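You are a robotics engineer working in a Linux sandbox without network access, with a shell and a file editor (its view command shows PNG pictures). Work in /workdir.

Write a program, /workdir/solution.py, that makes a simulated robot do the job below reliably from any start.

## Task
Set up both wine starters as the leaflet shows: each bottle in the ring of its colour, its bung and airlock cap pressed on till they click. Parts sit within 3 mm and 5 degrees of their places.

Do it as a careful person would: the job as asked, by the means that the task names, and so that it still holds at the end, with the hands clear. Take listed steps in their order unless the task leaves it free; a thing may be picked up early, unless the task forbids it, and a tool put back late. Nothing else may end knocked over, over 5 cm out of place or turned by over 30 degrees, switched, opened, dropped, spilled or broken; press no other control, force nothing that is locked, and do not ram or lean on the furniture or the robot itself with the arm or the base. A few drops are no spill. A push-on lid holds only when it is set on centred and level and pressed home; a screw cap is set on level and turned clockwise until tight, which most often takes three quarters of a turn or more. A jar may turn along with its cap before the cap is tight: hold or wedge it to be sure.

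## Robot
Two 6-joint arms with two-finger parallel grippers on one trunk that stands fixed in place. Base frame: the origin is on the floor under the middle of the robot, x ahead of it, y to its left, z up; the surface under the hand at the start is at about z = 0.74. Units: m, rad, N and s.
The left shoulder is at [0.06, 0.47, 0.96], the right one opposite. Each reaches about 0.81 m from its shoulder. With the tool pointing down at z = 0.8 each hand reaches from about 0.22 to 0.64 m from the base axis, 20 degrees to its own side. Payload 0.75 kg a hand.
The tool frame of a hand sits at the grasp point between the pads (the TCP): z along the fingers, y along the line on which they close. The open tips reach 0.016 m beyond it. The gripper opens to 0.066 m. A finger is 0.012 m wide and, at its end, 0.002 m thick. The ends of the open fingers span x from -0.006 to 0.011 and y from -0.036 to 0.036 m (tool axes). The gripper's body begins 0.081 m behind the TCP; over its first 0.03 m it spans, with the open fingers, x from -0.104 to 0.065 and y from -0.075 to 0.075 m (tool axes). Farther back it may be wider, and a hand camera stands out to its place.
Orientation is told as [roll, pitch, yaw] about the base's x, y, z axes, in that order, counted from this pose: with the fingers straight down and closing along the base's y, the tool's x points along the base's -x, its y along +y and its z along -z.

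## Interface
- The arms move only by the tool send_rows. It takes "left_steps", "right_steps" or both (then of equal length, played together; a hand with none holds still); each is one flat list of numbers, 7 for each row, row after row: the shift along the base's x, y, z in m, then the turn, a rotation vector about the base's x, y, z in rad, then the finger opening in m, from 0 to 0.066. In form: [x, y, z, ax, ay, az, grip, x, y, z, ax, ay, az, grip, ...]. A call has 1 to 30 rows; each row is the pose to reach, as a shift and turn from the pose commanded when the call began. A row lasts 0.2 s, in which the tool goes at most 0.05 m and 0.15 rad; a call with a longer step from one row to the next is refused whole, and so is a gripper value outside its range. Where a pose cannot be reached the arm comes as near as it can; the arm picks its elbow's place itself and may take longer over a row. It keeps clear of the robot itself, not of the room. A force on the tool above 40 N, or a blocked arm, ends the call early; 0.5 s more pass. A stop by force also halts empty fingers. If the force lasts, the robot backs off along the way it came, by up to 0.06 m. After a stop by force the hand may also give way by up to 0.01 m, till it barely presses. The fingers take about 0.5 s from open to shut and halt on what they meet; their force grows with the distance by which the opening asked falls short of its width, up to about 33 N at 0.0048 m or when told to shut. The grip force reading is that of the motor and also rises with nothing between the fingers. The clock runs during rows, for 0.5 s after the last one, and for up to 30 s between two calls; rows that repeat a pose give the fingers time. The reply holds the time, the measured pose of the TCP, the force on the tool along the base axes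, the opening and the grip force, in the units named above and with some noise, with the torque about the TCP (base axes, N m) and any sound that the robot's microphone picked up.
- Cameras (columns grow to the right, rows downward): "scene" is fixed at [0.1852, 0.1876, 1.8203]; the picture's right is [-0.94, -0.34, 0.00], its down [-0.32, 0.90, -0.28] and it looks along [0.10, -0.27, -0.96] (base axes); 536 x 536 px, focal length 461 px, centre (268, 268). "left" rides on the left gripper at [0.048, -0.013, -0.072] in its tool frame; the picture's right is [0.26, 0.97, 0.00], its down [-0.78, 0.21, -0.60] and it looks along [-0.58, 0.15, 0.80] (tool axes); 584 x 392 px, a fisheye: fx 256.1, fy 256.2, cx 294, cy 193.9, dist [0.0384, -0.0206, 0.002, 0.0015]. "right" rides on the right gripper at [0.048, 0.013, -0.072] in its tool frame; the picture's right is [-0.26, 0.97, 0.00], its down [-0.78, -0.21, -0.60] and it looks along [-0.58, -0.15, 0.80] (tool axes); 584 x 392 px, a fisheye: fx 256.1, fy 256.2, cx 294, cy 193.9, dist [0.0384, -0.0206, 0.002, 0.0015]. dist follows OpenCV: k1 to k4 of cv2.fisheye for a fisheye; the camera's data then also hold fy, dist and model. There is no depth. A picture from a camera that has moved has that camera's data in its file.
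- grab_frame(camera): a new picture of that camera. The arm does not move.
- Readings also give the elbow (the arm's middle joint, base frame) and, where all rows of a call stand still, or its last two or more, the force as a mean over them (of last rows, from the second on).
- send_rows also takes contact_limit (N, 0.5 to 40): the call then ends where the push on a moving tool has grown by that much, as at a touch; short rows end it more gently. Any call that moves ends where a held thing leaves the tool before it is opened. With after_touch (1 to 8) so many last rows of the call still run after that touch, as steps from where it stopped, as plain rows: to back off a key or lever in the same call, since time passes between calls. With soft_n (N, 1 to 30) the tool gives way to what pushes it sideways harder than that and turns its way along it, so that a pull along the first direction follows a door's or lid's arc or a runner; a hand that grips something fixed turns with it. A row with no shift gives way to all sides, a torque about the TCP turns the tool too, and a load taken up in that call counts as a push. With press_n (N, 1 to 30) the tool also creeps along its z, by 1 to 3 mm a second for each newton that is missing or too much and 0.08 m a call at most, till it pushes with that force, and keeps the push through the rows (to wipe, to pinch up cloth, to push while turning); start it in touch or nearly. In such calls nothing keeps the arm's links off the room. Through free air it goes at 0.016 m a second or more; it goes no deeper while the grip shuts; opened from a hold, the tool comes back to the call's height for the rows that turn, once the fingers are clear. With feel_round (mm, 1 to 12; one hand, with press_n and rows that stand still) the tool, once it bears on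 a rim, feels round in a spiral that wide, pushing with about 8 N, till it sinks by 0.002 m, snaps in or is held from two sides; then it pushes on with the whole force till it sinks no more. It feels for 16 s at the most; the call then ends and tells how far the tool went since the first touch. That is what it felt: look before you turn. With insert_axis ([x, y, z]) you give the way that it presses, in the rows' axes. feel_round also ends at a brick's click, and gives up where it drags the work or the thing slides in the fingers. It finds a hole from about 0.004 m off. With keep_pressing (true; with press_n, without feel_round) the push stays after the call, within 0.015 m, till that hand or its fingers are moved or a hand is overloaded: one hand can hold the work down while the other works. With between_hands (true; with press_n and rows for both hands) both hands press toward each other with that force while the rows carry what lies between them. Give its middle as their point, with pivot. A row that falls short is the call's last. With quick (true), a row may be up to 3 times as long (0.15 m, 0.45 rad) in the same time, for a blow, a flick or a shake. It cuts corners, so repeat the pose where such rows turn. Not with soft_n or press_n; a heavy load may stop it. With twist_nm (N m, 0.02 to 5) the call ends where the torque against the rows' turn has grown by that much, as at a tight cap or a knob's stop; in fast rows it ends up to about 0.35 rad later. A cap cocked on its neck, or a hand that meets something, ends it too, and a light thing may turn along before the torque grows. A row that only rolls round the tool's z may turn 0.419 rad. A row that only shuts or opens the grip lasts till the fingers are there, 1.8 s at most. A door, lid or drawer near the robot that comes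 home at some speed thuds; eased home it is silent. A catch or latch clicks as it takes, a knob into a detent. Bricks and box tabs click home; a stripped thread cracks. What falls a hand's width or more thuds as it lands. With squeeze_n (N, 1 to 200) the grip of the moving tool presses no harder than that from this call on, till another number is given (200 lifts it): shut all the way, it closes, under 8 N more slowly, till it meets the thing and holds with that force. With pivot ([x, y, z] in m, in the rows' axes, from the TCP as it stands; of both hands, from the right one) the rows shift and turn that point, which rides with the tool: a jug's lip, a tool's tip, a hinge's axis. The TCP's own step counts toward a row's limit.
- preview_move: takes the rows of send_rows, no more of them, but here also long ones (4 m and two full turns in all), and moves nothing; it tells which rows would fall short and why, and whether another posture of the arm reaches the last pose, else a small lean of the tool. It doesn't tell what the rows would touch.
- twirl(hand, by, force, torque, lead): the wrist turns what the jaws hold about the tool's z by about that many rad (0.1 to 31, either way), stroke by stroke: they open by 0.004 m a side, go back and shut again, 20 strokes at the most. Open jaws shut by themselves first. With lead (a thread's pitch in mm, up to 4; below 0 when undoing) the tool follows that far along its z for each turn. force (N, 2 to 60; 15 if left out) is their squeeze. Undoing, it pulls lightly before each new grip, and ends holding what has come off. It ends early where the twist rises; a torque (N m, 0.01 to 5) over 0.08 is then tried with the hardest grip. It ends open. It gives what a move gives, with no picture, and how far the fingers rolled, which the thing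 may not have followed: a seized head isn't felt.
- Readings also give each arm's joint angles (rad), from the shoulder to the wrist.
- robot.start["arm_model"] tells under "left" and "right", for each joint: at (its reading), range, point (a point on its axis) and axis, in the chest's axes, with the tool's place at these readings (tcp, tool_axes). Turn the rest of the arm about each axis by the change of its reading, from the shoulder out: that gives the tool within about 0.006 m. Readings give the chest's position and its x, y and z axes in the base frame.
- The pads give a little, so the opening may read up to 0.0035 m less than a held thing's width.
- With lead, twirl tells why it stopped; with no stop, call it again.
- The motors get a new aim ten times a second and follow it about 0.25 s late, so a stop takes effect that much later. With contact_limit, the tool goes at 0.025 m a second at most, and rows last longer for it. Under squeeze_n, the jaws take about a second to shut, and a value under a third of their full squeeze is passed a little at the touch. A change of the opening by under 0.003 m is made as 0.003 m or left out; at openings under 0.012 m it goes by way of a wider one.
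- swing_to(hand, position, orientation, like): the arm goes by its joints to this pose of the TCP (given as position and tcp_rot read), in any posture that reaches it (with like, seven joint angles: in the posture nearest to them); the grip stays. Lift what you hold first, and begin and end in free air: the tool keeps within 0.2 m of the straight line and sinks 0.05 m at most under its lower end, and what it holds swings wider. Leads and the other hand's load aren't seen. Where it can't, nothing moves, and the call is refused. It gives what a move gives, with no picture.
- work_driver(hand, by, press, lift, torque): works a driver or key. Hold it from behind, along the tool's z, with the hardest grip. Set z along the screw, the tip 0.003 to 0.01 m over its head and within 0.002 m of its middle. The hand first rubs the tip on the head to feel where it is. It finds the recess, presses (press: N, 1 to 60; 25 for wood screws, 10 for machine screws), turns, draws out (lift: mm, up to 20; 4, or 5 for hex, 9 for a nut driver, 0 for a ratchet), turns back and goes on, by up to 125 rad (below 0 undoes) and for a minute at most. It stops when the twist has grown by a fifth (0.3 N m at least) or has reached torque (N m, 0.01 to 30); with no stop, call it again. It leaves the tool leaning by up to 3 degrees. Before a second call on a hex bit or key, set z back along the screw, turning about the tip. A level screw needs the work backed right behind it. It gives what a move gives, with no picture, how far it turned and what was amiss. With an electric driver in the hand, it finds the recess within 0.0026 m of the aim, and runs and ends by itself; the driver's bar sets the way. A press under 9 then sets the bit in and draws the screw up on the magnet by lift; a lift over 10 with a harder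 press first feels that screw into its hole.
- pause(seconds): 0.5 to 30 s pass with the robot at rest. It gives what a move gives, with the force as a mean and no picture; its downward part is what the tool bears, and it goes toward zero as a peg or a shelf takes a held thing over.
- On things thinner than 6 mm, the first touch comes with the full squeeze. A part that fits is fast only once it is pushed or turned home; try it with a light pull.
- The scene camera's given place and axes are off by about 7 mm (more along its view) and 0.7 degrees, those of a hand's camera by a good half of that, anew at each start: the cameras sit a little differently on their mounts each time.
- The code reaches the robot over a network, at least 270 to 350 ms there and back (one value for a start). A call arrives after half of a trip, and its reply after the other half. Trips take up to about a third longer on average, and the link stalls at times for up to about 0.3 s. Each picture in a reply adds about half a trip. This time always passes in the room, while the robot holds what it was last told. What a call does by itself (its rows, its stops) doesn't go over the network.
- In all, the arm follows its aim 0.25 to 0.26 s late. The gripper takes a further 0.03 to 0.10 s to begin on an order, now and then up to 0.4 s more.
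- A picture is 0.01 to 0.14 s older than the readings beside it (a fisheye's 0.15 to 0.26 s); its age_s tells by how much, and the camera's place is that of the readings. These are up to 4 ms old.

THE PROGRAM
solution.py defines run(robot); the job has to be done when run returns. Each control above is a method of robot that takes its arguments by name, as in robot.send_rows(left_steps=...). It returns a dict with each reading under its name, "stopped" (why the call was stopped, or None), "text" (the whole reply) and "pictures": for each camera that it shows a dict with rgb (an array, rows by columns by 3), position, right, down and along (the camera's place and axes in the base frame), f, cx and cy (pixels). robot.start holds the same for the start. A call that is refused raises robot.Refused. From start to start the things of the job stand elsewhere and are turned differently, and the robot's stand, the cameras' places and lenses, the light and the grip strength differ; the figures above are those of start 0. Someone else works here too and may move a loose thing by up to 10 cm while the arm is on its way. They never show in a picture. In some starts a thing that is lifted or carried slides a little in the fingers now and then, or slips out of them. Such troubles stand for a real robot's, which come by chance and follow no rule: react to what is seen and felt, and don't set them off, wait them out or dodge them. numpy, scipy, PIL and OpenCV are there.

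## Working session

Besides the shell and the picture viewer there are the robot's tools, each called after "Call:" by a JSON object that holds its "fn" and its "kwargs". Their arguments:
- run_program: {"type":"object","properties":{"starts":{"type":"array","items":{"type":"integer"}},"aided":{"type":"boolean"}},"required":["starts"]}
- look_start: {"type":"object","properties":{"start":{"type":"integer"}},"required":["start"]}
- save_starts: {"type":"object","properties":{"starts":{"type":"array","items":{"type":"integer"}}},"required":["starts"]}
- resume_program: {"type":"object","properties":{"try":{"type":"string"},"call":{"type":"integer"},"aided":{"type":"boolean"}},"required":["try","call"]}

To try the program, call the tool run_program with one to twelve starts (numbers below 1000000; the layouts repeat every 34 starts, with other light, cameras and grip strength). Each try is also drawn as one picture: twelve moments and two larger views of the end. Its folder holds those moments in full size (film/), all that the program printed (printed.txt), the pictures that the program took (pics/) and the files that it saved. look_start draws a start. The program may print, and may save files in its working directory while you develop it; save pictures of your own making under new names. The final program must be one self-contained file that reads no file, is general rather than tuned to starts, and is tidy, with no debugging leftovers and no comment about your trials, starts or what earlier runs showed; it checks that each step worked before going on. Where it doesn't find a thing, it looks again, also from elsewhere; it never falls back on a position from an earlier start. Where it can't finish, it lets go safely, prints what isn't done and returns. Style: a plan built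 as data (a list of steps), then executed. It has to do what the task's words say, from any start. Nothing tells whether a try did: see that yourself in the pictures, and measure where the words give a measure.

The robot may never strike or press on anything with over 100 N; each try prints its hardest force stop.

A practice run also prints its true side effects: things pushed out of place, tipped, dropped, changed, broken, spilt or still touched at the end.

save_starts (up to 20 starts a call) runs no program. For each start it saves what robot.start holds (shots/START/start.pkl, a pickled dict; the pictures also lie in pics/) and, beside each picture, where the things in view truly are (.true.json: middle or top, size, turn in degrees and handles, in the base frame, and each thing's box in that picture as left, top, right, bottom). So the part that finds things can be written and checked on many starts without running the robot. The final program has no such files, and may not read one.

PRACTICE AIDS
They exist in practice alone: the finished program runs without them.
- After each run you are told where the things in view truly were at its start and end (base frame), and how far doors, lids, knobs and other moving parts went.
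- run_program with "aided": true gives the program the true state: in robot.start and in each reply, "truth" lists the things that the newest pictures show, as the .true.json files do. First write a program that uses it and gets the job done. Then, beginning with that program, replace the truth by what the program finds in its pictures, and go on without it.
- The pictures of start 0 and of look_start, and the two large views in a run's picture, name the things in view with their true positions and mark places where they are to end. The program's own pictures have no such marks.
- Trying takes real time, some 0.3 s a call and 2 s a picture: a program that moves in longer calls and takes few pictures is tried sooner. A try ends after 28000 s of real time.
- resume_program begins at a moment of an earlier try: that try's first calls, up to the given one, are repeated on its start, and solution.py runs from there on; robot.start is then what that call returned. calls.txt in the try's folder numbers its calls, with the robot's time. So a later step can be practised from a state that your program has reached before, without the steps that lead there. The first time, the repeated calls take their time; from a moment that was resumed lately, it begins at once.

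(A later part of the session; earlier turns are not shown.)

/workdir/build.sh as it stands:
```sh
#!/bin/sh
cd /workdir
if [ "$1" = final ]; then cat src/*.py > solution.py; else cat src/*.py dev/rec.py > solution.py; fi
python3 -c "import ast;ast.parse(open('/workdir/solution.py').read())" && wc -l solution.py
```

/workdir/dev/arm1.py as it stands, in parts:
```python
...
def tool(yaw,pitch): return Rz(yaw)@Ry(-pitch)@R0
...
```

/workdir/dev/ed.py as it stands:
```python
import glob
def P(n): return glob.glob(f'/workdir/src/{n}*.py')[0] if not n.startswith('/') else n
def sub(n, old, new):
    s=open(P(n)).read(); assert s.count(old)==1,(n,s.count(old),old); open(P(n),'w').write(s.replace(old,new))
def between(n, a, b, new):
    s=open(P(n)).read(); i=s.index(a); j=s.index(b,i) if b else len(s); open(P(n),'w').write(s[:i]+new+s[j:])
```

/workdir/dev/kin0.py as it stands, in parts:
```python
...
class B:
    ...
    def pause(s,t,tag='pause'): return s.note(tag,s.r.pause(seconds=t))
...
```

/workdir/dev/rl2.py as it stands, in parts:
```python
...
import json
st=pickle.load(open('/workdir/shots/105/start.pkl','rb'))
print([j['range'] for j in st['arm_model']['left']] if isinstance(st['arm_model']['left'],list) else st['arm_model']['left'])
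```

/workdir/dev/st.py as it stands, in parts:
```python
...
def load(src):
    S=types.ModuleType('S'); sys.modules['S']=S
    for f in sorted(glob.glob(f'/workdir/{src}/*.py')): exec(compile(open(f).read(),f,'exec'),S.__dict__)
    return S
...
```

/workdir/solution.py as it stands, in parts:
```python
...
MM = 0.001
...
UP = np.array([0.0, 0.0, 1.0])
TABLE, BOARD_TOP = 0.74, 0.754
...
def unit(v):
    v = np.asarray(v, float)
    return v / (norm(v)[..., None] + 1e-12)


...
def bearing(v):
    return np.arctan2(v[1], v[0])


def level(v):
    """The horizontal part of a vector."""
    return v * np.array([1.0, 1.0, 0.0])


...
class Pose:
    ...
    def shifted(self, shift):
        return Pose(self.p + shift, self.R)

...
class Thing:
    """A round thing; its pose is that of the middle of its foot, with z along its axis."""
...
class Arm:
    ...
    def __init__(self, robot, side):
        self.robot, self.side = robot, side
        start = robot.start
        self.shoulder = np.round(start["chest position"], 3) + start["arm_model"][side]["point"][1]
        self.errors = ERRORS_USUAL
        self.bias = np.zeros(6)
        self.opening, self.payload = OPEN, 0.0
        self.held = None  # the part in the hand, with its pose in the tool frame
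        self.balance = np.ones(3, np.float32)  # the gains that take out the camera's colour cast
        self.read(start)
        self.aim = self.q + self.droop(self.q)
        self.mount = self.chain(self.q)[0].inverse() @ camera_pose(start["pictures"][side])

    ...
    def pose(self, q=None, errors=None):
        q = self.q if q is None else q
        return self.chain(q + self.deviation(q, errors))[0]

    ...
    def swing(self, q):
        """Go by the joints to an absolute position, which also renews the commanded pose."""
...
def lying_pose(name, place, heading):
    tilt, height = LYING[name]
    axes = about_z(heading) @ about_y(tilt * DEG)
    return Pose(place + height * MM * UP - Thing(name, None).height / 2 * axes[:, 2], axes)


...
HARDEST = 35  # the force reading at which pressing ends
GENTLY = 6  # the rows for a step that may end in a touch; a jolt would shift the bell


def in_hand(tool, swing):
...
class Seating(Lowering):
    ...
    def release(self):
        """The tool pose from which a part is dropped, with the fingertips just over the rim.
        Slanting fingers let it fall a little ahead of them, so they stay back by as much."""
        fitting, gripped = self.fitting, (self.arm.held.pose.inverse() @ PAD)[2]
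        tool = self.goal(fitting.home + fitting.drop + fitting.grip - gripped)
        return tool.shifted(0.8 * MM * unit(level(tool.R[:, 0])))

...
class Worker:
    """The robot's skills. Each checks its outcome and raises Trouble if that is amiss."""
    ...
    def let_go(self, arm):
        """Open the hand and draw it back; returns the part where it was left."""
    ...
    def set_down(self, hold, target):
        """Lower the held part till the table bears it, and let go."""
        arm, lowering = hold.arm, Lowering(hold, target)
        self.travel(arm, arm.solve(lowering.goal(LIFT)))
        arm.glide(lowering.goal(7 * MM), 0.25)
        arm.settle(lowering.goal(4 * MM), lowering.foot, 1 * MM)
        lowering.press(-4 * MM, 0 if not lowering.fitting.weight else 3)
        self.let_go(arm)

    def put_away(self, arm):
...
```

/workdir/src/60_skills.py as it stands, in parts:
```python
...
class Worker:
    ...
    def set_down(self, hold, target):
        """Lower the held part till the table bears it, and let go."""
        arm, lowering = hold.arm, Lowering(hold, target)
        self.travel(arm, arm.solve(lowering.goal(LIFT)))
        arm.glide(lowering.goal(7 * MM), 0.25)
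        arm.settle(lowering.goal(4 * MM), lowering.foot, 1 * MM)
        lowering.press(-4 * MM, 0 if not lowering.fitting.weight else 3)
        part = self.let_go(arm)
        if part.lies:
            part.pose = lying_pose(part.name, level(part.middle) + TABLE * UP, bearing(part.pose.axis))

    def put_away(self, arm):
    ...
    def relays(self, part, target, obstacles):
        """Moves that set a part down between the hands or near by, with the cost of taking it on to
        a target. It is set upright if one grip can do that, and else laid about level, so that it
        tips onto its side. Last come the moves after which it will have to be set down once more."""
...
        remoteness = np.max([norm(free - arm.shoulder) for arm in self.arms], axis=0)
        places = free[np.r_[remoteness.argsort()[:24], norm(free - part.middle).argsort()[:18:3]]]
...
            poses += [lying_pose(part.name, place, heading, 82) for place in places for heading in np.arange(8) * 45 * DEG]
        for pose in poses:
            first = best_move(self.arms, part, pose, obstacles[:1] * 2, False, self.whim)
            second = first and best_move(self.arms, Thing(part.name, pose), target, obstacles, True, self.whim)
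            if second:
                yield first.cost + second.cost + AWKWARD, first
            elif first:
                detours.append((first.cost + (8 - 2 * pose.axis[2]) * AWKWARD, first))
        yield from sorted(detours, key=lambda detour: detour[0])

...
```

```bash
cd /workdir/dev && python3 - <<'E'
import pickle
st=pickle.load(open('/workdir/shots/105/start.pkl','rb')); print(st['chest position'],[st['arm_model'][s]['point'][1] for s in ('left','right')])
from ed import *
sub('60','''        """The tool pose from which a part is dropped, with the fingertips just over the rim.
        Slanting fingers let it fall a little ahead of them, so they stay back by as much."""''','''        """The tool pose from which a part is dropped, with the fingertips just over the rim.
        Slanting fingers let it fall a little ahead of them, so they stay back by as much."""''')
sub('60','return tool.shifted(0.8 * MM * unit(level(tool.R[:, 0])))','return tool.shifted(0.8 * MM * unit(level(tool.R[:, 0])) + DROP_TRIM)')
sub('60','''GENTLY = 6  # the rows for a step that may end in a touch; a jolt would shift the bell
''','''GENTLY = 6  # the rows for a step that may end in a touch; a jolt would shift the bell
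DROP_TRIM = np.array([-0.3, 0.45, 0]) * MM  # added to the aim of a part that is dropped
''')
E
cat > resume.py <<'E'

# ---- dev: begin in the middle of an earlier try
_LENGTHS = {'purple': 3, 'yellow': 2}
_run2 = run
def run(robot):
    st = dict(robot.pause(seconds=0.5))
    st['pictures'] = {s: robot.grab_frame(camera=s)['pictures'][s] for s in ('left', 'right')}
    st['arm_model'] = {s: {'point': [None, [0.06, y, 0]]} for s, y in (('left', .47), ('right', -.47))}
    class R:
        start, Refused = st, robot.Refused
        def __getattr__(s, n): return getattr(robot, n)
    i0 = Worker.__init__
    def init(w, c):
        i0(w, c)
        for a in w.arms: a.swing(a.q)
        for k, n in _LENGTHS.items(): w.world.stacks[k] = [Thing('', None)] * n
    Worker.__init__ = init
    _run2(R())
E
cd /workdir && ./build.sh && cat dev/resume.py >> solution.py && sed -n 408,414p runs/044_start105/calls.txt
```

```text
[-0.0001, 0.0001, 0.9598] [[0.06, 0.47, 0.0], [0.06, -0.47, 0.0]]
2152 solution.py
408 776.7 s pause
409 777.0 s grab_frame
410 808.6 s send_rows
411 811.7 s send_rows
412 813.0 s pause
413 813.4 s grab_frame
414 818.0 s send_rows
```

Call:
{"fn": "resume_program", "kwargs": {"try": "044_start105", "call": 409, "aided": true}}

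```text
start 105: the program ran to its end; ended at 1817 s after 540 calls; force stops 0; side effects: none; picture: runs/046_start105/film.png
truly, at the start (base frame, m): bottle board middle [0.566, -0.005, 0.756], turned 88.0 degrees; plum starter bottle middle [0.696, 0.212, 0.819], turned 163.0 degrees; airlock middle [0.343, -0.149, 0.779], turned -41.0 degrees; airlock bell middle [0.663, -0.309, 0.755], turned 75.0 degrees; apple starter bottle middle [0.561, 0.22, 0.819], turned 157.0 degrees; airlock middle [0.362, -0.38, 0.779], turned 124.0 degrees; airlock bell middle [0.459, -0.313, 0.755], turned -145.0 degrees; bored bung middle [0.441, 0.269, 0.754], turned -127.0 degrees; airlock cap middle [0.458, -0.38, 0.746], turned -146.0 degrees; bored bung middle [0.368, 0.081, 0.754], turned 21.0 degrees; airlock cap middle [0.355, -0.027, 0.746], turned -166.0 degrees; drilled block middle [0.585, -0.275, 0.754], turned -90.0 degrees
truly, at the end (base frame, m): bottle board middle [0.566, -0.005, 0.756], turned 88.0 degrees; plum starter bottle middle [0.561, -0.076, 0.833], turned 154.0 degrees; airlock middle [0.567, 0.065, 0.94], turned -11.0 degrees; airlock bell middle [0.566, 0.065, 0.951], turned -85.0 degrees; apple starter bottle middle [0.566, 0.065, 0.833], turned 128.0 degrees; airlock middle [0.562, -0.074, 0.941], turned 33.0 degrees; airlock bell middle [0.562, -0.073, 0.952], turned 0.0 degrees; bored bung middle [0.566, 0.065, 0.911], turned -25.0 degrees; airlock cap middle [0.562, -0.074, 0.977], turned 4.0 degrees; bored bung middle [0.561, -0.075, 0.911], turned 33.0 degrees; airlock cap middle [0.567, 0.065, 0.976], turned -98.0 degrees
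Both wine starters are set up.
```

```bash
cd /workdir && ls runs | tail -4 && cat tr.sh && grep -v "step\|fit " runs/046_start105/trace.txt | head -50 | cut -c1-220
```

```text
044_start109
044_start110
044_start111
046_start105
#!/bin/sh
# digest of a run's traces
for f in /workdir/runs/$1*/trace.txt; do echo "== $f"; grep "TROUBLE\|DROPPED\|RELAY\|STAND\|stand_up\|WAY True\|accept\|REFUSED\|hold False\|!!\|end;${2:+\|$2}" $f | grep -v "'snap'}" | cut -c1-${W:-170}; done
[2 782s] survey
[2 782s]   rise
[6 787s]   tour
[56 876s] stock purple ring[559,-80,752] plum bottle[560,-81,754] bung[560,-81,896] yellow ring[565,61,754] apple bottle[566,59,755] bung[478,223,772]z-1.00 airlock[342,-153,740] airlock[359,-386,738] bell[661,-315,740] 
[56 876s]   choose
[56 876s]   move cost 10.2 RELAY to [290.   84.4 755. ] z0.1
[56 876s] PICK bung left cost 0.9 pitch 130 [477.8 222.8 771.8]
[61 916s]   found [474.6 222.3 772.7] tilt179.5
[64 920s]   found [475.  221.4 773.1] tilt178.5
[67 924s]   found [475.2 220.4 773.2] tilt178.1
[72 932s]   hold True pad-on-part h19.1 r1.9 tilt179.4 gap37.0 true [ 3.4  3.8 -3.3] tilt 180
[75 936s]   hold True pad-on-part h18.9 r2.5 tilt179.2 gap37.0 true [ 4.2  4.1 -3.6] tilt 180
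[75 936s]   set_down
[87 965s]   press
[89 970s]   let_go
[91 974s]   choose
[91 974s]   move cost 2.0 seats
[91 974s] PICK bung left cost 0.6 pitch 55 [291.4  81.7 751.6]
[96 987s]   found [287.5  84.6 769.1] tilt84.5
[99 993s]   found [286.6  84.3 768.6] tilt89.4
[102 997s]   found [286.2  83.8 767.9] tilt89.6
[105 1002s]   hold True pad-on-part h26.4 r2.3 tilt88.1 gap37.3 true [ 5.8  5.8 -7.3] tilt 90
[108 1006s]   hold True pad-on-part h26.2 r2.1 tilt88.8 gap37.3 true [ 5.4  5.2 -8.2] tilt 90
[108 1006s]   seat
[111 1018s]   watch
[114 1024s]   hold True pad-on-part h26.3 r2.6 tilt0.9 gap37.3 true [ 8.6  3.9 -3.9] tilt 0
[114 1024s]   enter
[114 1024s]   before  [  0.1  -0.4 186.9] ang0.3
[117 1026s]   measure [  7.7  -1.8 182.6] ang0.4 pad-on-part h26.5 r3.2 tilt1.0 gap37.3 seat tilt0.6 offset [ 4.5  3.9 -4.8]
[117 1026s]      bung TRUE [  8.  -1. 119.] err [-1.3  0.1 -0.1]
[118 1029s]   before  [  0.9   0.5 167. ] ang0.2
[121 1031s]   measure [  0.3   1.8 168.5] ang1.0 pad-on-part h26.4 r3.6 tilt1.0 gap38.4 seat tilt0.5 offset [ 3.1  3.9 -5.8]
[121 1031s]      bung TRUE [  1.   1. 104.] err [-1.4  0.4  0.8]
[122 1034s]   before  [ -0.2   0.7 161.5] ang1.6
[125 1035s]   measure [  0.4   0.3 161.4] ang1.4 pad-on-part h26.4 r3.4 tilt1.3 gap38.4 seat tilt0.4 offset [ 3.6  3.7 -5.6]
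[125 1035s]      bung TRUE [ 1.  0. 97.] err [-1.1 -0.1  0.6]
[128 1043s]   finish
[129 1044s]   press
[139 1067s]    !! {'heard': 'snap'}
[139 1067s]   let_go
[145 1074s]   home? bung [-0.2  0.   0.2] tilt0.5
[145 1074s]   accept
[146 1081s]   choose
[146 1081s]   move cost 0.7 seats
[146 1081s] PICK airlock right cost 0.3 pitch 35 [ 359.2 -385.6  738. ]
[151 1096s]   found [ 358.6 -384.1  739. ] tilt0.3
[154 1100s]   found [ 358.6 -385.   739.6] tilt0.3
[157 1104s]   found [ 359.7 -386.9  741.3] tilt0.7
[162 1112s]   hold True pad-on-part h56.5 r0.1 tilt0.8 gap34.2 true [ 3.   6.6 -1.2] tilt 0
[165 1117s]   hold True pad-on-part h56.6 r0.3 tilt0.8 gap34.2 true [ 3.2  6.3 -0.8] tilt 0
```

```bash
cd /workdir/dev && python3 - <<'E'
from ed import *
sub('60','''        part = self.let_go(arm)
        if part.lies:
            part.pose = lying_pose(part.name, level(part.middle) + TABLE * UP, bearing(part.pose.axis))
''','''        self.let_go(arm)
''')
sub('60','''        a target. It is set upright if one grip can do that, and else laid about level, so that it
        tips onto its side. Last come the moves after which it will have to be set down once more."""''','''        a target. It is set upright if one grip can do that, and else laid about level on its side.
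        Last come the moves after which it will have to be set down once more."""''')
E
cd /workdir && cp -r src src_bak10 && ./build.sh final && diff -r src_bak9 src; awk 'length>130' solution.py | wc -l
```

```text
2041 solution.py
diff -r src_bak9/40_survey.py src/40_survey.py
224c224
< def lying_pose(name, place, heading):
---
> def lying_pose(name, place, heading, least_tilt=0):
226c226
<     axes = about_z(heading) @ about_y(tilt * DEG)
---
>     axes = about_z(heading) @ about_y(max(tilt, least_tilt) * DEG)
230c230
< def resting_poses(name, place, step=30 * DEG):
---
> def resting_poses(name, place):
233c233
<     return [upright.pose, upright.end_for_end(), *(lying_pose(name, place, heading) for heading in np.arange(0, 6.2, step))]
---
>     return [upright.pose, upright.end_for_end(), *(lying_pose(name, place, heading) for heading in np.arange(12) * 30 * DEG)]
diff -r src_bak9/60_skills.py src/60_skills.py
4a5
> DROP_TRIM = np.array([-0.3, 0.45, 0]) * MM  # added to the aim of a part that is dropped
141c142
<         return tool.shifted(0.8 * MM * unit(level(tool.R[:, 0])))
---
>         return tool.shifted(0.8 * MM * unit(level(tool.R[:, 0])) + DROP_TRIM)
487,495c488,497
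<         """Moves that set a part down where it can be taken on to a target, with the cost of both.
<         It is set upright if one grip can do that, and else laid on its side."""
<         def remoteness(place):
<             return max(norm(place - arm.shoulder) for arm in self.arms)
< 
<         places = sorted(self.world.free_places(), key=remoteness)[:24]
<         upright = [Pose(place) for place in places if part.pose.axis[2] > -0.5]
<         lying = [pose for place in places for pose in resting_poses(part.name, place, 45 * DEG)[2:] if part.pose.axis[2] < 0.85]
<         for pose in upright + lying:
---
>         """Moves that set a part down between the hands or near by, with the cost of taking it on to
>         a target. It is set upright if one grip can do that, and else laid about level on its side.
>         Last come the moves after which it will have to be set down once more."""
>         free, detours, rise = self.world.free_places(), [], part.pose.axis[2]
>         remoteness = np.max([norm(free - arm.shoulder) for arm in self.arms], axis=0)
>         places = free[np.r_[remoteness.argsort()[:24], norm(free - part.middle).argsort()[:18:3]]]
>         poses = [Pose(place) if rise > -0.5 else Thing(part.name, Pose(place)).end_for_end() for place in places]
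>         if rise < 0.85:
>             poses += [lying_pose(part.name, place, heading, 82) for place in places for heading in np.arange(8) * 45 * DEG]
>         for pose in poses:
499a502,504
>             elif first:
>                 detours.append((first.cost + (8 - 2 * pose.axis[2]) * AWKWARD, first))
>         yield from sorted(detours, key=lambda detour: detour[0])
0
```

Call:
{"fn": "run_program", "kwargs": {"starts": [112,113,114,115,116,117,118,119,120,121,122,123]}}

```text
start 112: the program ran to its end; ended at 1151 s after 631 calls; force stops 0; side effects: none; picture: runs/047_start112/film.png
truly, at the start (base frame, m): bottle board middle [0.393, 0.014, 0.756], turned -82.0 degrees; plum starter bottle middle [0.534, 0.185, 0.819], turned 15.0 degrees; airlock middle [0.482, -0.169, 0.779], turned 176.0 degrees; airlock bell middle [0.267, -0.155, 0.755], turned 45.0 degrees; apple starter bottle middle [0.408, 0.32, 0.819], turned 12.0 degrees; airlock middle [0.307, -0.339, 0.779], turned 67.0 degrees; airlock bell middle [0.535, -0.091, 0.755], turned -53.0 degrees; bored bung middle [0.237, 0.29, 0.754], turned 102.0 degrees; airlock cap middle [0.219, 0.035, 0.746], turned 138.0 degrees; bored bung middle [0.245, 0.103, 0.754], turned -178.0 degrees; airlock cap middle [0.533, -0.325, 0.746], turned 47.0 degrees; drilled block middle [0.435, -0.275, 0.754], turned -90.0 degrees; starters leaflet middle [0.71, -0.103, 0.873], turned -91.0 degrees
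truly, at the end (base frame, m): bottle board middle [0.394, 0.014, 0.756], turned -82.0 degrees; plum starter bottle middle [0.387, 0.084, 0.833], turned -4.0 degrees; airlock middle [0.387, 0.084, 0.94], turned 128.0 degrees; airlock bell middle [0.407, -0.057, 0.951], turned -64.0 degrees; apple starter bottle middle [0.407, -0.056, 0.833], turned 2.0 degrees; airlock middle [0.408, -0.056, 0.94], turned -151.0 degrees; airlock bell middle [0.386, 0.081, 0.951], turned -84.0 degrees; bored bung middle [0.387, 0.084, 0.91], turned 174.0 degrees; airlock cap middle [0.387, 0.084, 0.976], turned -82.0 degrees; bored bung middle [0.407, -0.056, 0.91], turned -118.0 degrees; airlock cap middle [0.408, -0.056, 0.976], turned -13.0 degrees; drilled block middle [0.435, -0.275, 0.754], turned -90.0 degrees
Both wine starters are set up.

start 113: the program ran to its end; ended at 1191 s after 643 calls; force stops 0; side effects: none; picture: runs/047_start113/film.png
truly, at the start (base frame, m): bottle board middle [0.446, -0.056, 0.756], turned -178.0 degrees; plum starter bottle middle [0.574, 0.321, 0.819], turned -97.0 degrees; airlock middle [0.552, -0.173, 0.779], turned 125.0 degrees; airlock bell middle [0.271, -0.04, 0.755], turned -27.0 degrees; apple starter bottle middle [0.528, 0.214, 0.819], turned 11.0 degrees; airlock middle [0.506, -0.414, 0.779], turned -128.0 degrees; airlock bell middle [0.305, -0.162, 0.755], turned -145.0 degrees; bored bung middle [0.359, 0.201, 0.754], turned 11.0 degrees; airlock cap middle [0.367, -0.364, 0.746], turned -148.0 degrees; bored bung middle [0.337, 0.078, 0.754], turned -44.0 degrees; airlock cap middle [0.298, -0.447, 0.746], turned 42.0 degrees; drilled block middle [0.485, -0.275, 0.754], turned -90.0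 degrees; starters leaflet middle [0.73, -0.029, 0.873], turned -88.0 degrees
truly, at the end (base frame, m): bottle board middle [0.446, -0.056, 0.756], turned -178.0 degrees; plum starter bottle middle [0.517, -0.057, 0.833], turned -57.0 degrees; airlock middle [0.518, -0.057, 0.94], turned 115.0 degrees; airlock bell middle [0.517, -0.057, 0.951], turned 42.0 degrees; apple starter bottle middle [0.376, -0.063, 0.833], turned -18.0 degrees; airlock middle [0.377, -0.063, 0.94], turned -36.0 degrees; airlock bell middle [0.375, -0.065, 0.951], turned 154.0 degrees; bored bung middle [0.517, -0.057, 0.911], turned 130.0 degrees; airlock cap middle [0.518, -0.057, 0.976], turned 121.0 degrees; bored bung middle [0.376, -0.063, 0.911], turned 53.0 degrees; airlock cap middle [0.377, -0.063, 0.976], turned -18.0 degrees
Both wine starters are set up.

start 114: the program ran to its end; ended at 1397 s after 707 calls; force stops 0; side effects: none; picture: runs/047_start114/film.png
truly, at the start (base frame, m): bottle board middle [0.536, 0.022, 0.756], turned 12.0 degrees; plum starter bottle middle [0.604, 0.387, 0.819], turned 145.0 degrees; airlock middle [0.733, -0.32, 0.779], turned 3.0 degrees; airlock bell middle [0.455, -0.102, 0.755], turned -23.0 degrees; apple starter bottle middle [0.603, 0.226, 0.819], turned -144.0 degrees; airlock middle [0.477, -0.239, 0.779], turned -111.0 degrees; airlock bell middle [0.323, 0.039, 0.755], turned 95.0 degrees; bored bung middle [0.349, 0.223, 0.754], turned -21.0 degrees; airlock cap middle [0.525, -0.14, 0.746], turned 47.0 degrees; bored bung middle [0.43, 0.228, 0.754], turned -19.0 degrees; airlock cap middle [0.402, -0.311, 0.746], turned -143.0 degrees; drilled block middle [0.585, -0.275, 0.754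], turned -90.0 degrees
truly, at the end (base frame, m): bottle board middle [0.537, 0.022, 0.756], turned 12.0 degrees; plum starter bottle middle [0.466, 0.011, 0.833], turned 107.0 degrees; airlock middle [0.467, 0.011, 0.94], turned 37.0 degrees; airlock bell middle [0.468, 0.01, 0.951], turned -93.0 degrees; apple starter bottle middle [0.604, 0.039, 0.833], turned -133.0 degrees; airlock middle [0.605, 0.038, 0.941], turned 17.0 degrees; airlock bell middle [0.606, 0.036, 0.951], turned 145.0 degrees; bored bung middle [0.466, 0.011, 0.911], turned 90.0 degrees; airlock cap middle [0.606, 0.037, 0.977], turned 168.0 degrees; bored bung middle [0.604, 0.039, 0.911], turned -138.0 degrees; airlock cap middle [0.468, 0.01, 0.977], turned 7.0 degrees
Both wine starters are set up.

start 115: the program ran to its end; ended at 1165 s after 620 calls; force stops 0; side effects: none; picture: runs/047_start115/film.png
truly, at the start (base frame, m): bottle board middle [0.436, -0.045, 0.756], turned -84.0 degrees; plum starter bottle middle [0.586, 0.143, 0.819], turned -51.0 degrees; airlock middle [0.561, 0.003, 0.779], turned -80.0 degrees; airlock bell middle [0.576, -0.203, 0.755], turned -55.0 degrees; apple starter bottle middle [0.525, 0.29, 0.819], turned 96.0 degrees; airlock middle [0.46, -0.428, 0.779], turned -5.0 degrees; airlock bell middle [0.262, -0.158, 0.755], turned 158.0 degrees; bored bung middle [0.317, -0.051, 0.754], turned 113.0 degrees; airlock cap middle [0.606, -0.108, 0.746], turned 149.0 degrees; bored bung middle [0.412, 0.209, 0.754], turned 81.0 degrees; airlock cap middle [0.304, -0.276, 0.746], turned -98.0 degrees; drilled block middle [0.535, -0.325, 0.754], turned -90.0 degrees
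truly, at the end (base frame, m): bottle board middle [0.436, -0.045, 0.756], turned -84.0 degrees; plum starter bottle middle [0.431, 0.025, 0.833], turned -70.0 degrees; airlock middle [0.432, 0.025, 0.94], turned -30.0 degrees; airlock bell middle [0.451, -0.112, 0.951], turned -85.0 degrees; apple starter bottle middle [0.448, -0.115, 0.833], turned -5.0 degrees; airlock middle [0.449, -0.114, 0.94], turned -106.0 degrees; airlock bell middle [0.432, 0.024, 0.951], turned 58.0 degrees; bored bung middle [0.448, -0.115, 0.911], turned -147.0 degrees; airlock cap middle [0.432, 0.025, 0.976], turned 139.0 degrees; bored bung middle [0.431, 0.025, 0.911], turned -168.0 degrees; airlock cap middle [0.449, -0.114, 0.977], turned 163.0 degrees
Both wine starters are set up.

start 116: the program ran to its end; ended at 1139 s after 637 calls; force stops 0; side effects: none; picture: runs/047_start116/film.png
truly, at the start (base frame, m): bottle board middle [0.392, 0.055, 0.756], turned 103.0 degrees; plum starter bottle middle [0.615, 0.08, 0.819], turned 142.0 degrees; airlock middle [0.517, -0.14, 0.779], turned 125.0 degrees; airlock bell middle [0.287, -0.187, 0.755], turned -2.0 degrees; apple starter bottle middle [0.587, 0.197, 0.819], turned 170.0 degrees; airlock middle [0.65, -0.245, 0.779], turned 8.0 degrees; airlock bell middle [0.54, -0.069, 0.755], turned 173.0 degrees; bored bung middle [0.566, 0.282, 0.754], turned 134.0 degrees; airlock cap middle [0.365, -0.269, 0.746], turned 133.0 degrees; bored bung middle [0.443, 0.266, 0.754], turned -9.0 degrees; airlock cap middle [0.437, -0.416, 0.746], turned -97.0 degrees; drilled block middle [0.535, -0.275, 0.754], turned -90.0 degrees
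truly, at the end (base frame, m): bottle board middle [0.393, 0.055, 0.756], turned 103.0 degrees; plum starter bottle middle [0.404, -0.015, 0.833], turned 132.0 degrees; airlock middle [0.374, 0.123, 0.94], turned 85.0 degrees; airlock bell middle [0.402, -0.018, 0.951], turned -118.0 degrees; apple starter bottle middle [0.374, 0.123, 0.833], turned 149.0 degrees; airlock middle [0.404, -0.015, 0.94], turned 36.0 degrees; airlock bell middle [0.374, 0.123, 0.951], turned 154.0 degrees; bored bung middle [0.374, 0.123, 0.91], turned 80.0 degrees; airlock cap middle [0.374, 0.123, 0.976], turned -84.0 degrees; bored bung middle [0.404, -0.015, 0.911], turned 83.0 degrees; airlock cap middle [0.404, -0.016, 0.976], turned 73.0 degrees
Both wine starters are set up.

start 117: the program ran to its end; ended at 1297 s after 684 calls; force stops 0; side effects: none; picture: runs/047_start117/film.png
truly, at the start (base frame, m): bottle board middle [0.541, -0.031, 0.756], turned 133.0 degrees; plum starter bottle middle [0.489, 0.373, 0.819], turned -167.0 degrees; airlock middle [0.297, -0.481, 0.779], turned -164.0 degrees; airlock bell middle [0.421, -0.438, 0.755], turned -170.0 degrees; apple starter bottle middle [0.437, 0.26, 0.819], turned -111.0 degrees; airlock middle [0.675, -0.273, 0.779], turned -179.0 degrees; airlock bell middle [0.397, -0.377, 0.755], turned 71.0 degrees; bored bung middle [0.354, 0.017, 0.754], turned 164.0 degrees; airlock cap middle [0.285, -0.408, 0.746], turned -140.0 degrees; bored bung middle [0.354, 0.167, 0.754], turned 31.0 degrees; airlock cap middle [0.369, -0.23, 0.746], turned -139.0 degrees; drilled block middle [0.535, -0.325, 0.754], turned -90.0 degrees
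truly, at the end (base frame, m): bottle board middle [0.541, -0.031, 0.756], turned 133.0 degrees; plum starter bottle middle [0.586, -0.084, 0.833], turned 105.0 degrees; airlock middle [0.586, -0.085, 0.94], turned -24.0 degrees; airlock bell middle [0.586, -0.085, 0.951], turned 101.0 degrees; apple starter bottle middle [0.49, 0.017, 0.833], turned -130.0 degrees; airlock middle [0.491, 0.017, 0.94], turned -117.0 degrees; airlock bell middle [0.49, 0.017, 0.951], turned -150.0 degrees; bored bung middle [0.586, -0.084, 0.91], turned -176.0 degrees; airlock cap middle [0.491, 0.017, 0.976], turned 150.0 degrees; bored bung middle [0.49, 0.017, 0.91], turned 151.0 degrees; airlock cap middle [0.586, -0.085, 0.976], turned 103.0 degrees
Both wine starters are set up.

start 118: the program ran to its end; ended at 1127 s after 627 calls; force stops 0; side effects: none; picture: runs/047_start118/film.png
truly, at the start (base frame, m): bottle board middle [0.487, -0.082, 0.756], turned 3.0 degrees; plum starter bottle middle [0.296, 0.155, 0.819], turned 104.0 degrees; airlock middle [0.514, -0.377, 0.779], turned -170.0 degrees; airlock bell middle [0.29, -0.137, 0.755], turned -78.0 degrees; apple starter bottle middle [0.44, 0.268, 0.819], turned -139.0 degrees; airlock middle [0.369, -0.339, 0.779], turned 47.0 degrees; airlock bell middle [0.399, 0.032, 0.755], turned -29.0 degrees; bored bung middle [0.428, 0.094, 0.754], turned -92.0 degrees; airlock cap middle [0.241, -0.059, 0.746], turned 92.0 degrees; bored bung middle [0.495, 0.039, 0.754], turned -143.0 degrees; airlock cap middle [0.236, -0.198, 0.746], turned 121.0 degrees; drilled block middle [0.485, -0.275, 0.754], turned -90.0 degrees
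truly, at the end (base frame, m): bottle board middle [0.487, -0.082, 0.756], turned 3.0 degrees; plum starter bottle middle [0.417, -0.083, 0.833], turned 136.0 degrees; airlock middle [0.417, -0.083, 0.94], turned -65.0 degrees; airlock bell middle [0.416, -0.084, 0.951], turned -149.0 degrees; apple starter bottle middle [0.557, -0.075, 0.833], turned 81.0 degrees; airlock middle [0.558, -0.074, 0.94], turned -53.0 degrees; airlock bell middle [0.558, -0.073, 0.951], turned 5.0 degrees; bored bung middle [0.557, -0.075, 0.911], turned -92.0 degrees; airlock cap middle [0.558, -0.074, 0.976], turned 12.0 degrees; bored bung middle [0.417, -0.083, 0.911], turned -132.0 degrees; airlock cap middle [0.417, -0.083, 0.976], turned 11.0 degrees
Both wine starters are set up.

start 119: the program ran to its end; ended at 1141 s after 627 calls; force stops 0; side effects: none; picture: runs/047_start119/film.png
truly, at the start (base frame, m): bottle board middle [0.486, -0.063, 0.756], turned 1.0 degrees; plum starter bottle middle [0.269, 0.218, 0.819], turned 150.0 degrees; airlock middle [0.627, -0.198, 0.779], turned -81.0 degrees; airlock bell middle [0.444, 0.047, 0.755], turned -168.0 degrees; apple starter bottle middle [0.508, 0.129, 0.819], turned -20.0 degrees; airlock middle [0.565, -0.351, 0.779], turned -66.0 degrees; airlock bell middle [0.245, -0.279, 0.755], turned 104.0 degrees; bored bung middle [0.396, 0.419, 0.754], turned 121.0 degrees; airlock cap middle [0.277, -0.097, 0.746], turned 153.0 degrees; bored bung middle [0.557, 0.249, 0.754], turned 127.0 degrees; airlock cap middle [0.343, -0.307, 0.746], turned 167.0 degrees; drilled block middle [0.485, -0.275, 0.754], turned -90.0 degrees
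truly, at the end (base frame, m): bottle board middle [0.486, -0.063, 0.756], turned 1.0 degrees; plum starter bottle middle [0.416, -0.062, 0.833], turned 100.0 degrees; airlock middle [0.556, -0.058, 0.94], turned -37.0 degrees; airlock bell middle [0.556, -0.057, 0.951], turned -119.0 degrees; apple starter bottle middle [0.556, -0.058, 0.833], turned -108.0 degrees; airlock middle [0.416, -0.063, 0.94], turned 5.0 degrees; airlock bell middle [0.416, -0.063, 0.951], turned 4.0 degrees; bored bung middle [0.556, -0.058, 0.91], turned -169.0 degrees; airlock cap middle [0.556, -0.058, 0.976], turned 63.0 degrees; bored bung middle [0.416, -0.062, 0.911], turned 13.0 degrees; airlock cap middle [0.416, -0.063, 0.976], turned 67.0 degrees
Both wine starters are set up.

start 120: the program ran to its end; ended at 1135 s after 608 calls; force stops 0; side effects: none; picture: runs/047_start120/film.png
truly, at the start (base frame, m): bottle board middle [0.425, 0.027, 0.756], turned -102.0 degrees; plum starter bottle middle [0.527, 0.444, 0.819], turned 75.0 degrees; airlock middle [0.407, -0.363, 0.779], turned -51.0 degrees; airlock bell middle [0.548, -0.146, 0.755], turned 40.0 degrees; apple starter bottle middle [0.482, 0.244, 0.819], turned 130.0 degrees; airlock middle [0.251, -0.414, 0.779], turned -83.0 degrees; airlock bell middle [0.262, -0.127, 0.755], turned -141.0 degrees; bored bung middle [0.32, 0.258, 0.754], turned 72.0 degrees; airlock cap middle [0.56, -0.212, 0.746], turned -119.0 degrees; bored bung middle [0.248, -0.018, 0.754], turned 74.0 degrees; airlock cap middle [0.337, -0.178, 0.746], turned 68.0 degrees; drilled block middle [0.485, -0.275, 0.754], turned -90.0 degrees; starters leaflet middle [0.726, -0.071, 0.873], turned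 -88.0 degrees
truly, at the end (base frame, m): bottle board middle [0.425, 0.027, 0.756], turned -102.0 degrees; plum starter bottle middle [0.445, 0.094, 0.833], turned 34.0 degrees; airlock middle [0.445, 0.094, 0.94], turned 99.0 degrees; airlock bell middle [0.417, -0.046, 0.951], turned 30.0 degrees; apple starter bottle middle [0.414, -0.044, 0.833], turned 101.0 degrees; airlock middle [0.415, -0.044, 0.94], turned -167.0 degrees; airlock bell middle [0.445, 0.094, 0.951], turned -79.0 degrees; bored bung middle [0.445, 0.094, 0.911], turned -170.0 degrees; airlock cap middle [0.416, -0.045, 0.977], turned -79.0 degrees; bored bung middle [0.415, -0.044, 0.911], turned 157.0 degrees; airlock cap middle [0.445, 0.093, 0.976], turned -172.0 degrees
Both wine starters are set up.

start 121: the program ran to its end; ended at 1144 s after 636 calls; force stops 0; side effects: none; picture: runs/047_start121/film.png
truly, at the start (base frame, m): bottle board middle [0.429, -0.007, 0.756], turned -91.0 degrees; plum starter bottle middle [0.386, 0.285, 0.819], turned -116.0 degrees; airlock middle [0.236, -0.244, 0.779], turned -47.0 degrees; airlock bell middle [0.558, -0.192, 0.755], turned -140.0 degrees; apple starter bottle middle [0.546, 0.18, 0.819], turned -92.0 degrees; airlock middle [0.458, -0.377, 0.779], turned 176.0 degrees; airlock bell middle [0.298, -0.059, 0.755], turned 79.0 degrees; bored bung middle [0.275, 0.16, 0.754], turned -79.0 degrees; airlock cap middle [0.54, -0.12, 0.746], turned 88.0 degrees; bored bung middle [0.53, 0.269, 0.754], turned -64.0 degrees; airlock cap middle [0.393, -0.334, 0.746], turned 104.0 degrees; drilled block middle [0.485, -0.275, 0.754], turned -90.0 degrees; starters leaflet middle [0.754, -0.063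, 0.873], turned -102.0 degrees
truly, at the end (base frame, m): bottle board middle [0.43, -0.007, 0.756], turned -91.0 degrees; plum starter bottle middle [0.435, 0.063, 0.833], turned -124.0 degrees; airlock middle [0.435, 0.063, 0.94], turned -142.0 degrees; airlock bell middle [0.434, -0.078, 0.951], turned -109.0 degrees; apple starter bottle middle [0.433, -0.078, 0.833], turned -125.0 degrees; airlock middle [0.433, -0.078, 0.94], turned -58.0 degrees; airlock bell middle [0.434, 0.065, 0.951], turned 120.0 degrees; bored bung middle [0.433, -0.078, 0.911], turned -137.0 degrees; airlock cap middle [0.435, 0.063, 0.976], turned 38.0 degrees; bored bung middle [0.435, 0.063, 0.91], turned -175.0 degrees; airlock cap middle [0.433, -0.078, 0.977], turned -136.0 degrees
Both wine starters are set up.

start 122: the program ran to its end; ended at 1137 s after 628 calls; force stops 0; side effects: none; picture: runs/047_start122/film.png
truly, at the start (base frame, m): bottle board middle [0.409, 0.056, 0.756], turned -78.0 degrees; plum starter bottle middle [0.244, 0.093, 0.819], turned -96.0 degrees; airlock middle [0.595, -0.308, 0.779], turned 101.0 degrees; airlock bell middle [0.319, -0.168, 0.755], turned -48.0 degrees; apple starter bottle middle [0.341, 0.29, 0.819], turned 147.0 degrees; airlock middle [0.265, -0.19, 0.779], turned 104.0 degrees; airlock bell middle [0.689, -0.168, 0.755], turned 177.0 degrees; bored bung middle [0.563, 0.241, 0.754], turned -16.0 degrees; airlock cap middle [0.428, -0.392, 0.746], turned -141.0 degrees; bored bung middle [0.254, -0.07, 0.754], turned 78.0 degrees; airlock cap middle [0.246, -0.385, 0.746], turned 175.0 degrees; drilled block middle [0.485, -0.275, 0.754], turned -90.0 degrees
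truly, at the end (base frame, m): bottle board middle [0.409, 0.056, 0.756], turned -78.0 degrees; plum starter bottle middle [0.399, 0.125, 0.833], turned -76.0 degrees; airlock middle [0.429, -0.012, 0.94], turned 160.0 degrees; airlock bell middle [0.399, 0.124, 0.951], turned -28.0 degrees; apple starter bottle middle [0.429, -0.012, 0.833], turned 136.0 degrees; airlock middle [0.399, 0.124, 0.94], turned -8.0 degrees; airlock bell middle [0.429, -0.014, 0.951], turned -121.0 degrees; bored bung middle [0.399, 0.124, 0.911], turned -16.0 degrees; airlock cap middle [0.399, 0.124, 0.976], turned 149.0 degrees; bored bung middle [0.429, -0.012, 0.91], turned 139.0 degrees; airlock cap middle [0.429, -0.012, 0.976], turned 86.0 degrees
Both wine starters are set up.

start 123: the program ran to its end; ended at 1276 s after 670 calls; force stops 0; side effects: none; picture: runs/047_start123/film.png
truly, at the start (base frame, m): bottle board middle [0.544, -0.062, 0.756], turned -13.0 degrees; plum starter bottle middle [0.312, 0.236, 0.819], turned 29.0 degrees; airlock middle [0.303, -0.438, 0.779], turned -150.0 degrees; airlock bell middle [0.289, -0.022, 0.755], turned 52.0 degrees; apple starter bottle middle [0.579, 0.12, 0.819], turned 37.0 degrees; airlock middle [0.625, -0.217, 0.779], turned -102.0 degrees; airlock bell middle [0.392, -0.203, 0.755], turned -22.0 degrees; bored bung middle [0.35, -0.037, 0.754], turned -144.0 degrees; airlock cap middle [0.297, -0.342, 0.746], turned -50.0 degrees; bored bung middle [0.489, 0.292, 0.754], turned 114.0 degrees; airlock cap middle [0.415, -0.433, 0.746], turned 151.0 degrees; drilled block middle [0.535, -0.325, 0.754], turned -90.0 degrees
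truly, at the end (base frame, m): bottle board middle [0.544, -0.062, 0.756], turned -13.0 degrees; plum starter bottle middle [0.477, -0.044, 0.833], turned 118.0 degrees; airlock middle [0.613, -0.074, 0.94], turned -20.0 degrees; airlock bell middle [0.476, -0.045, 0.951], turned -39.0 degrees; apple starter bottle middle [0.613, -0.075, 0.833], turned 26.0 degrees; airlock middle [0.476, -0.044, 0.94], turned -81.0 degrees; airlock bell middle [0.614, -0.074, 0.951], turned 57.0 degrees; bored bung middle [0.613, -0.075, 0.911], turned -73.0 degrees; airlock cap middle [0.476, -0.044, 0.976], turned 60.0 degrees; bored bung middle [0.477, -0.044, 0.911], turned -175.0 degrees; airlock cap middle [0.614, -0.074, 0.976], turned -68.0 degrees
Both wine starters are set up.
```

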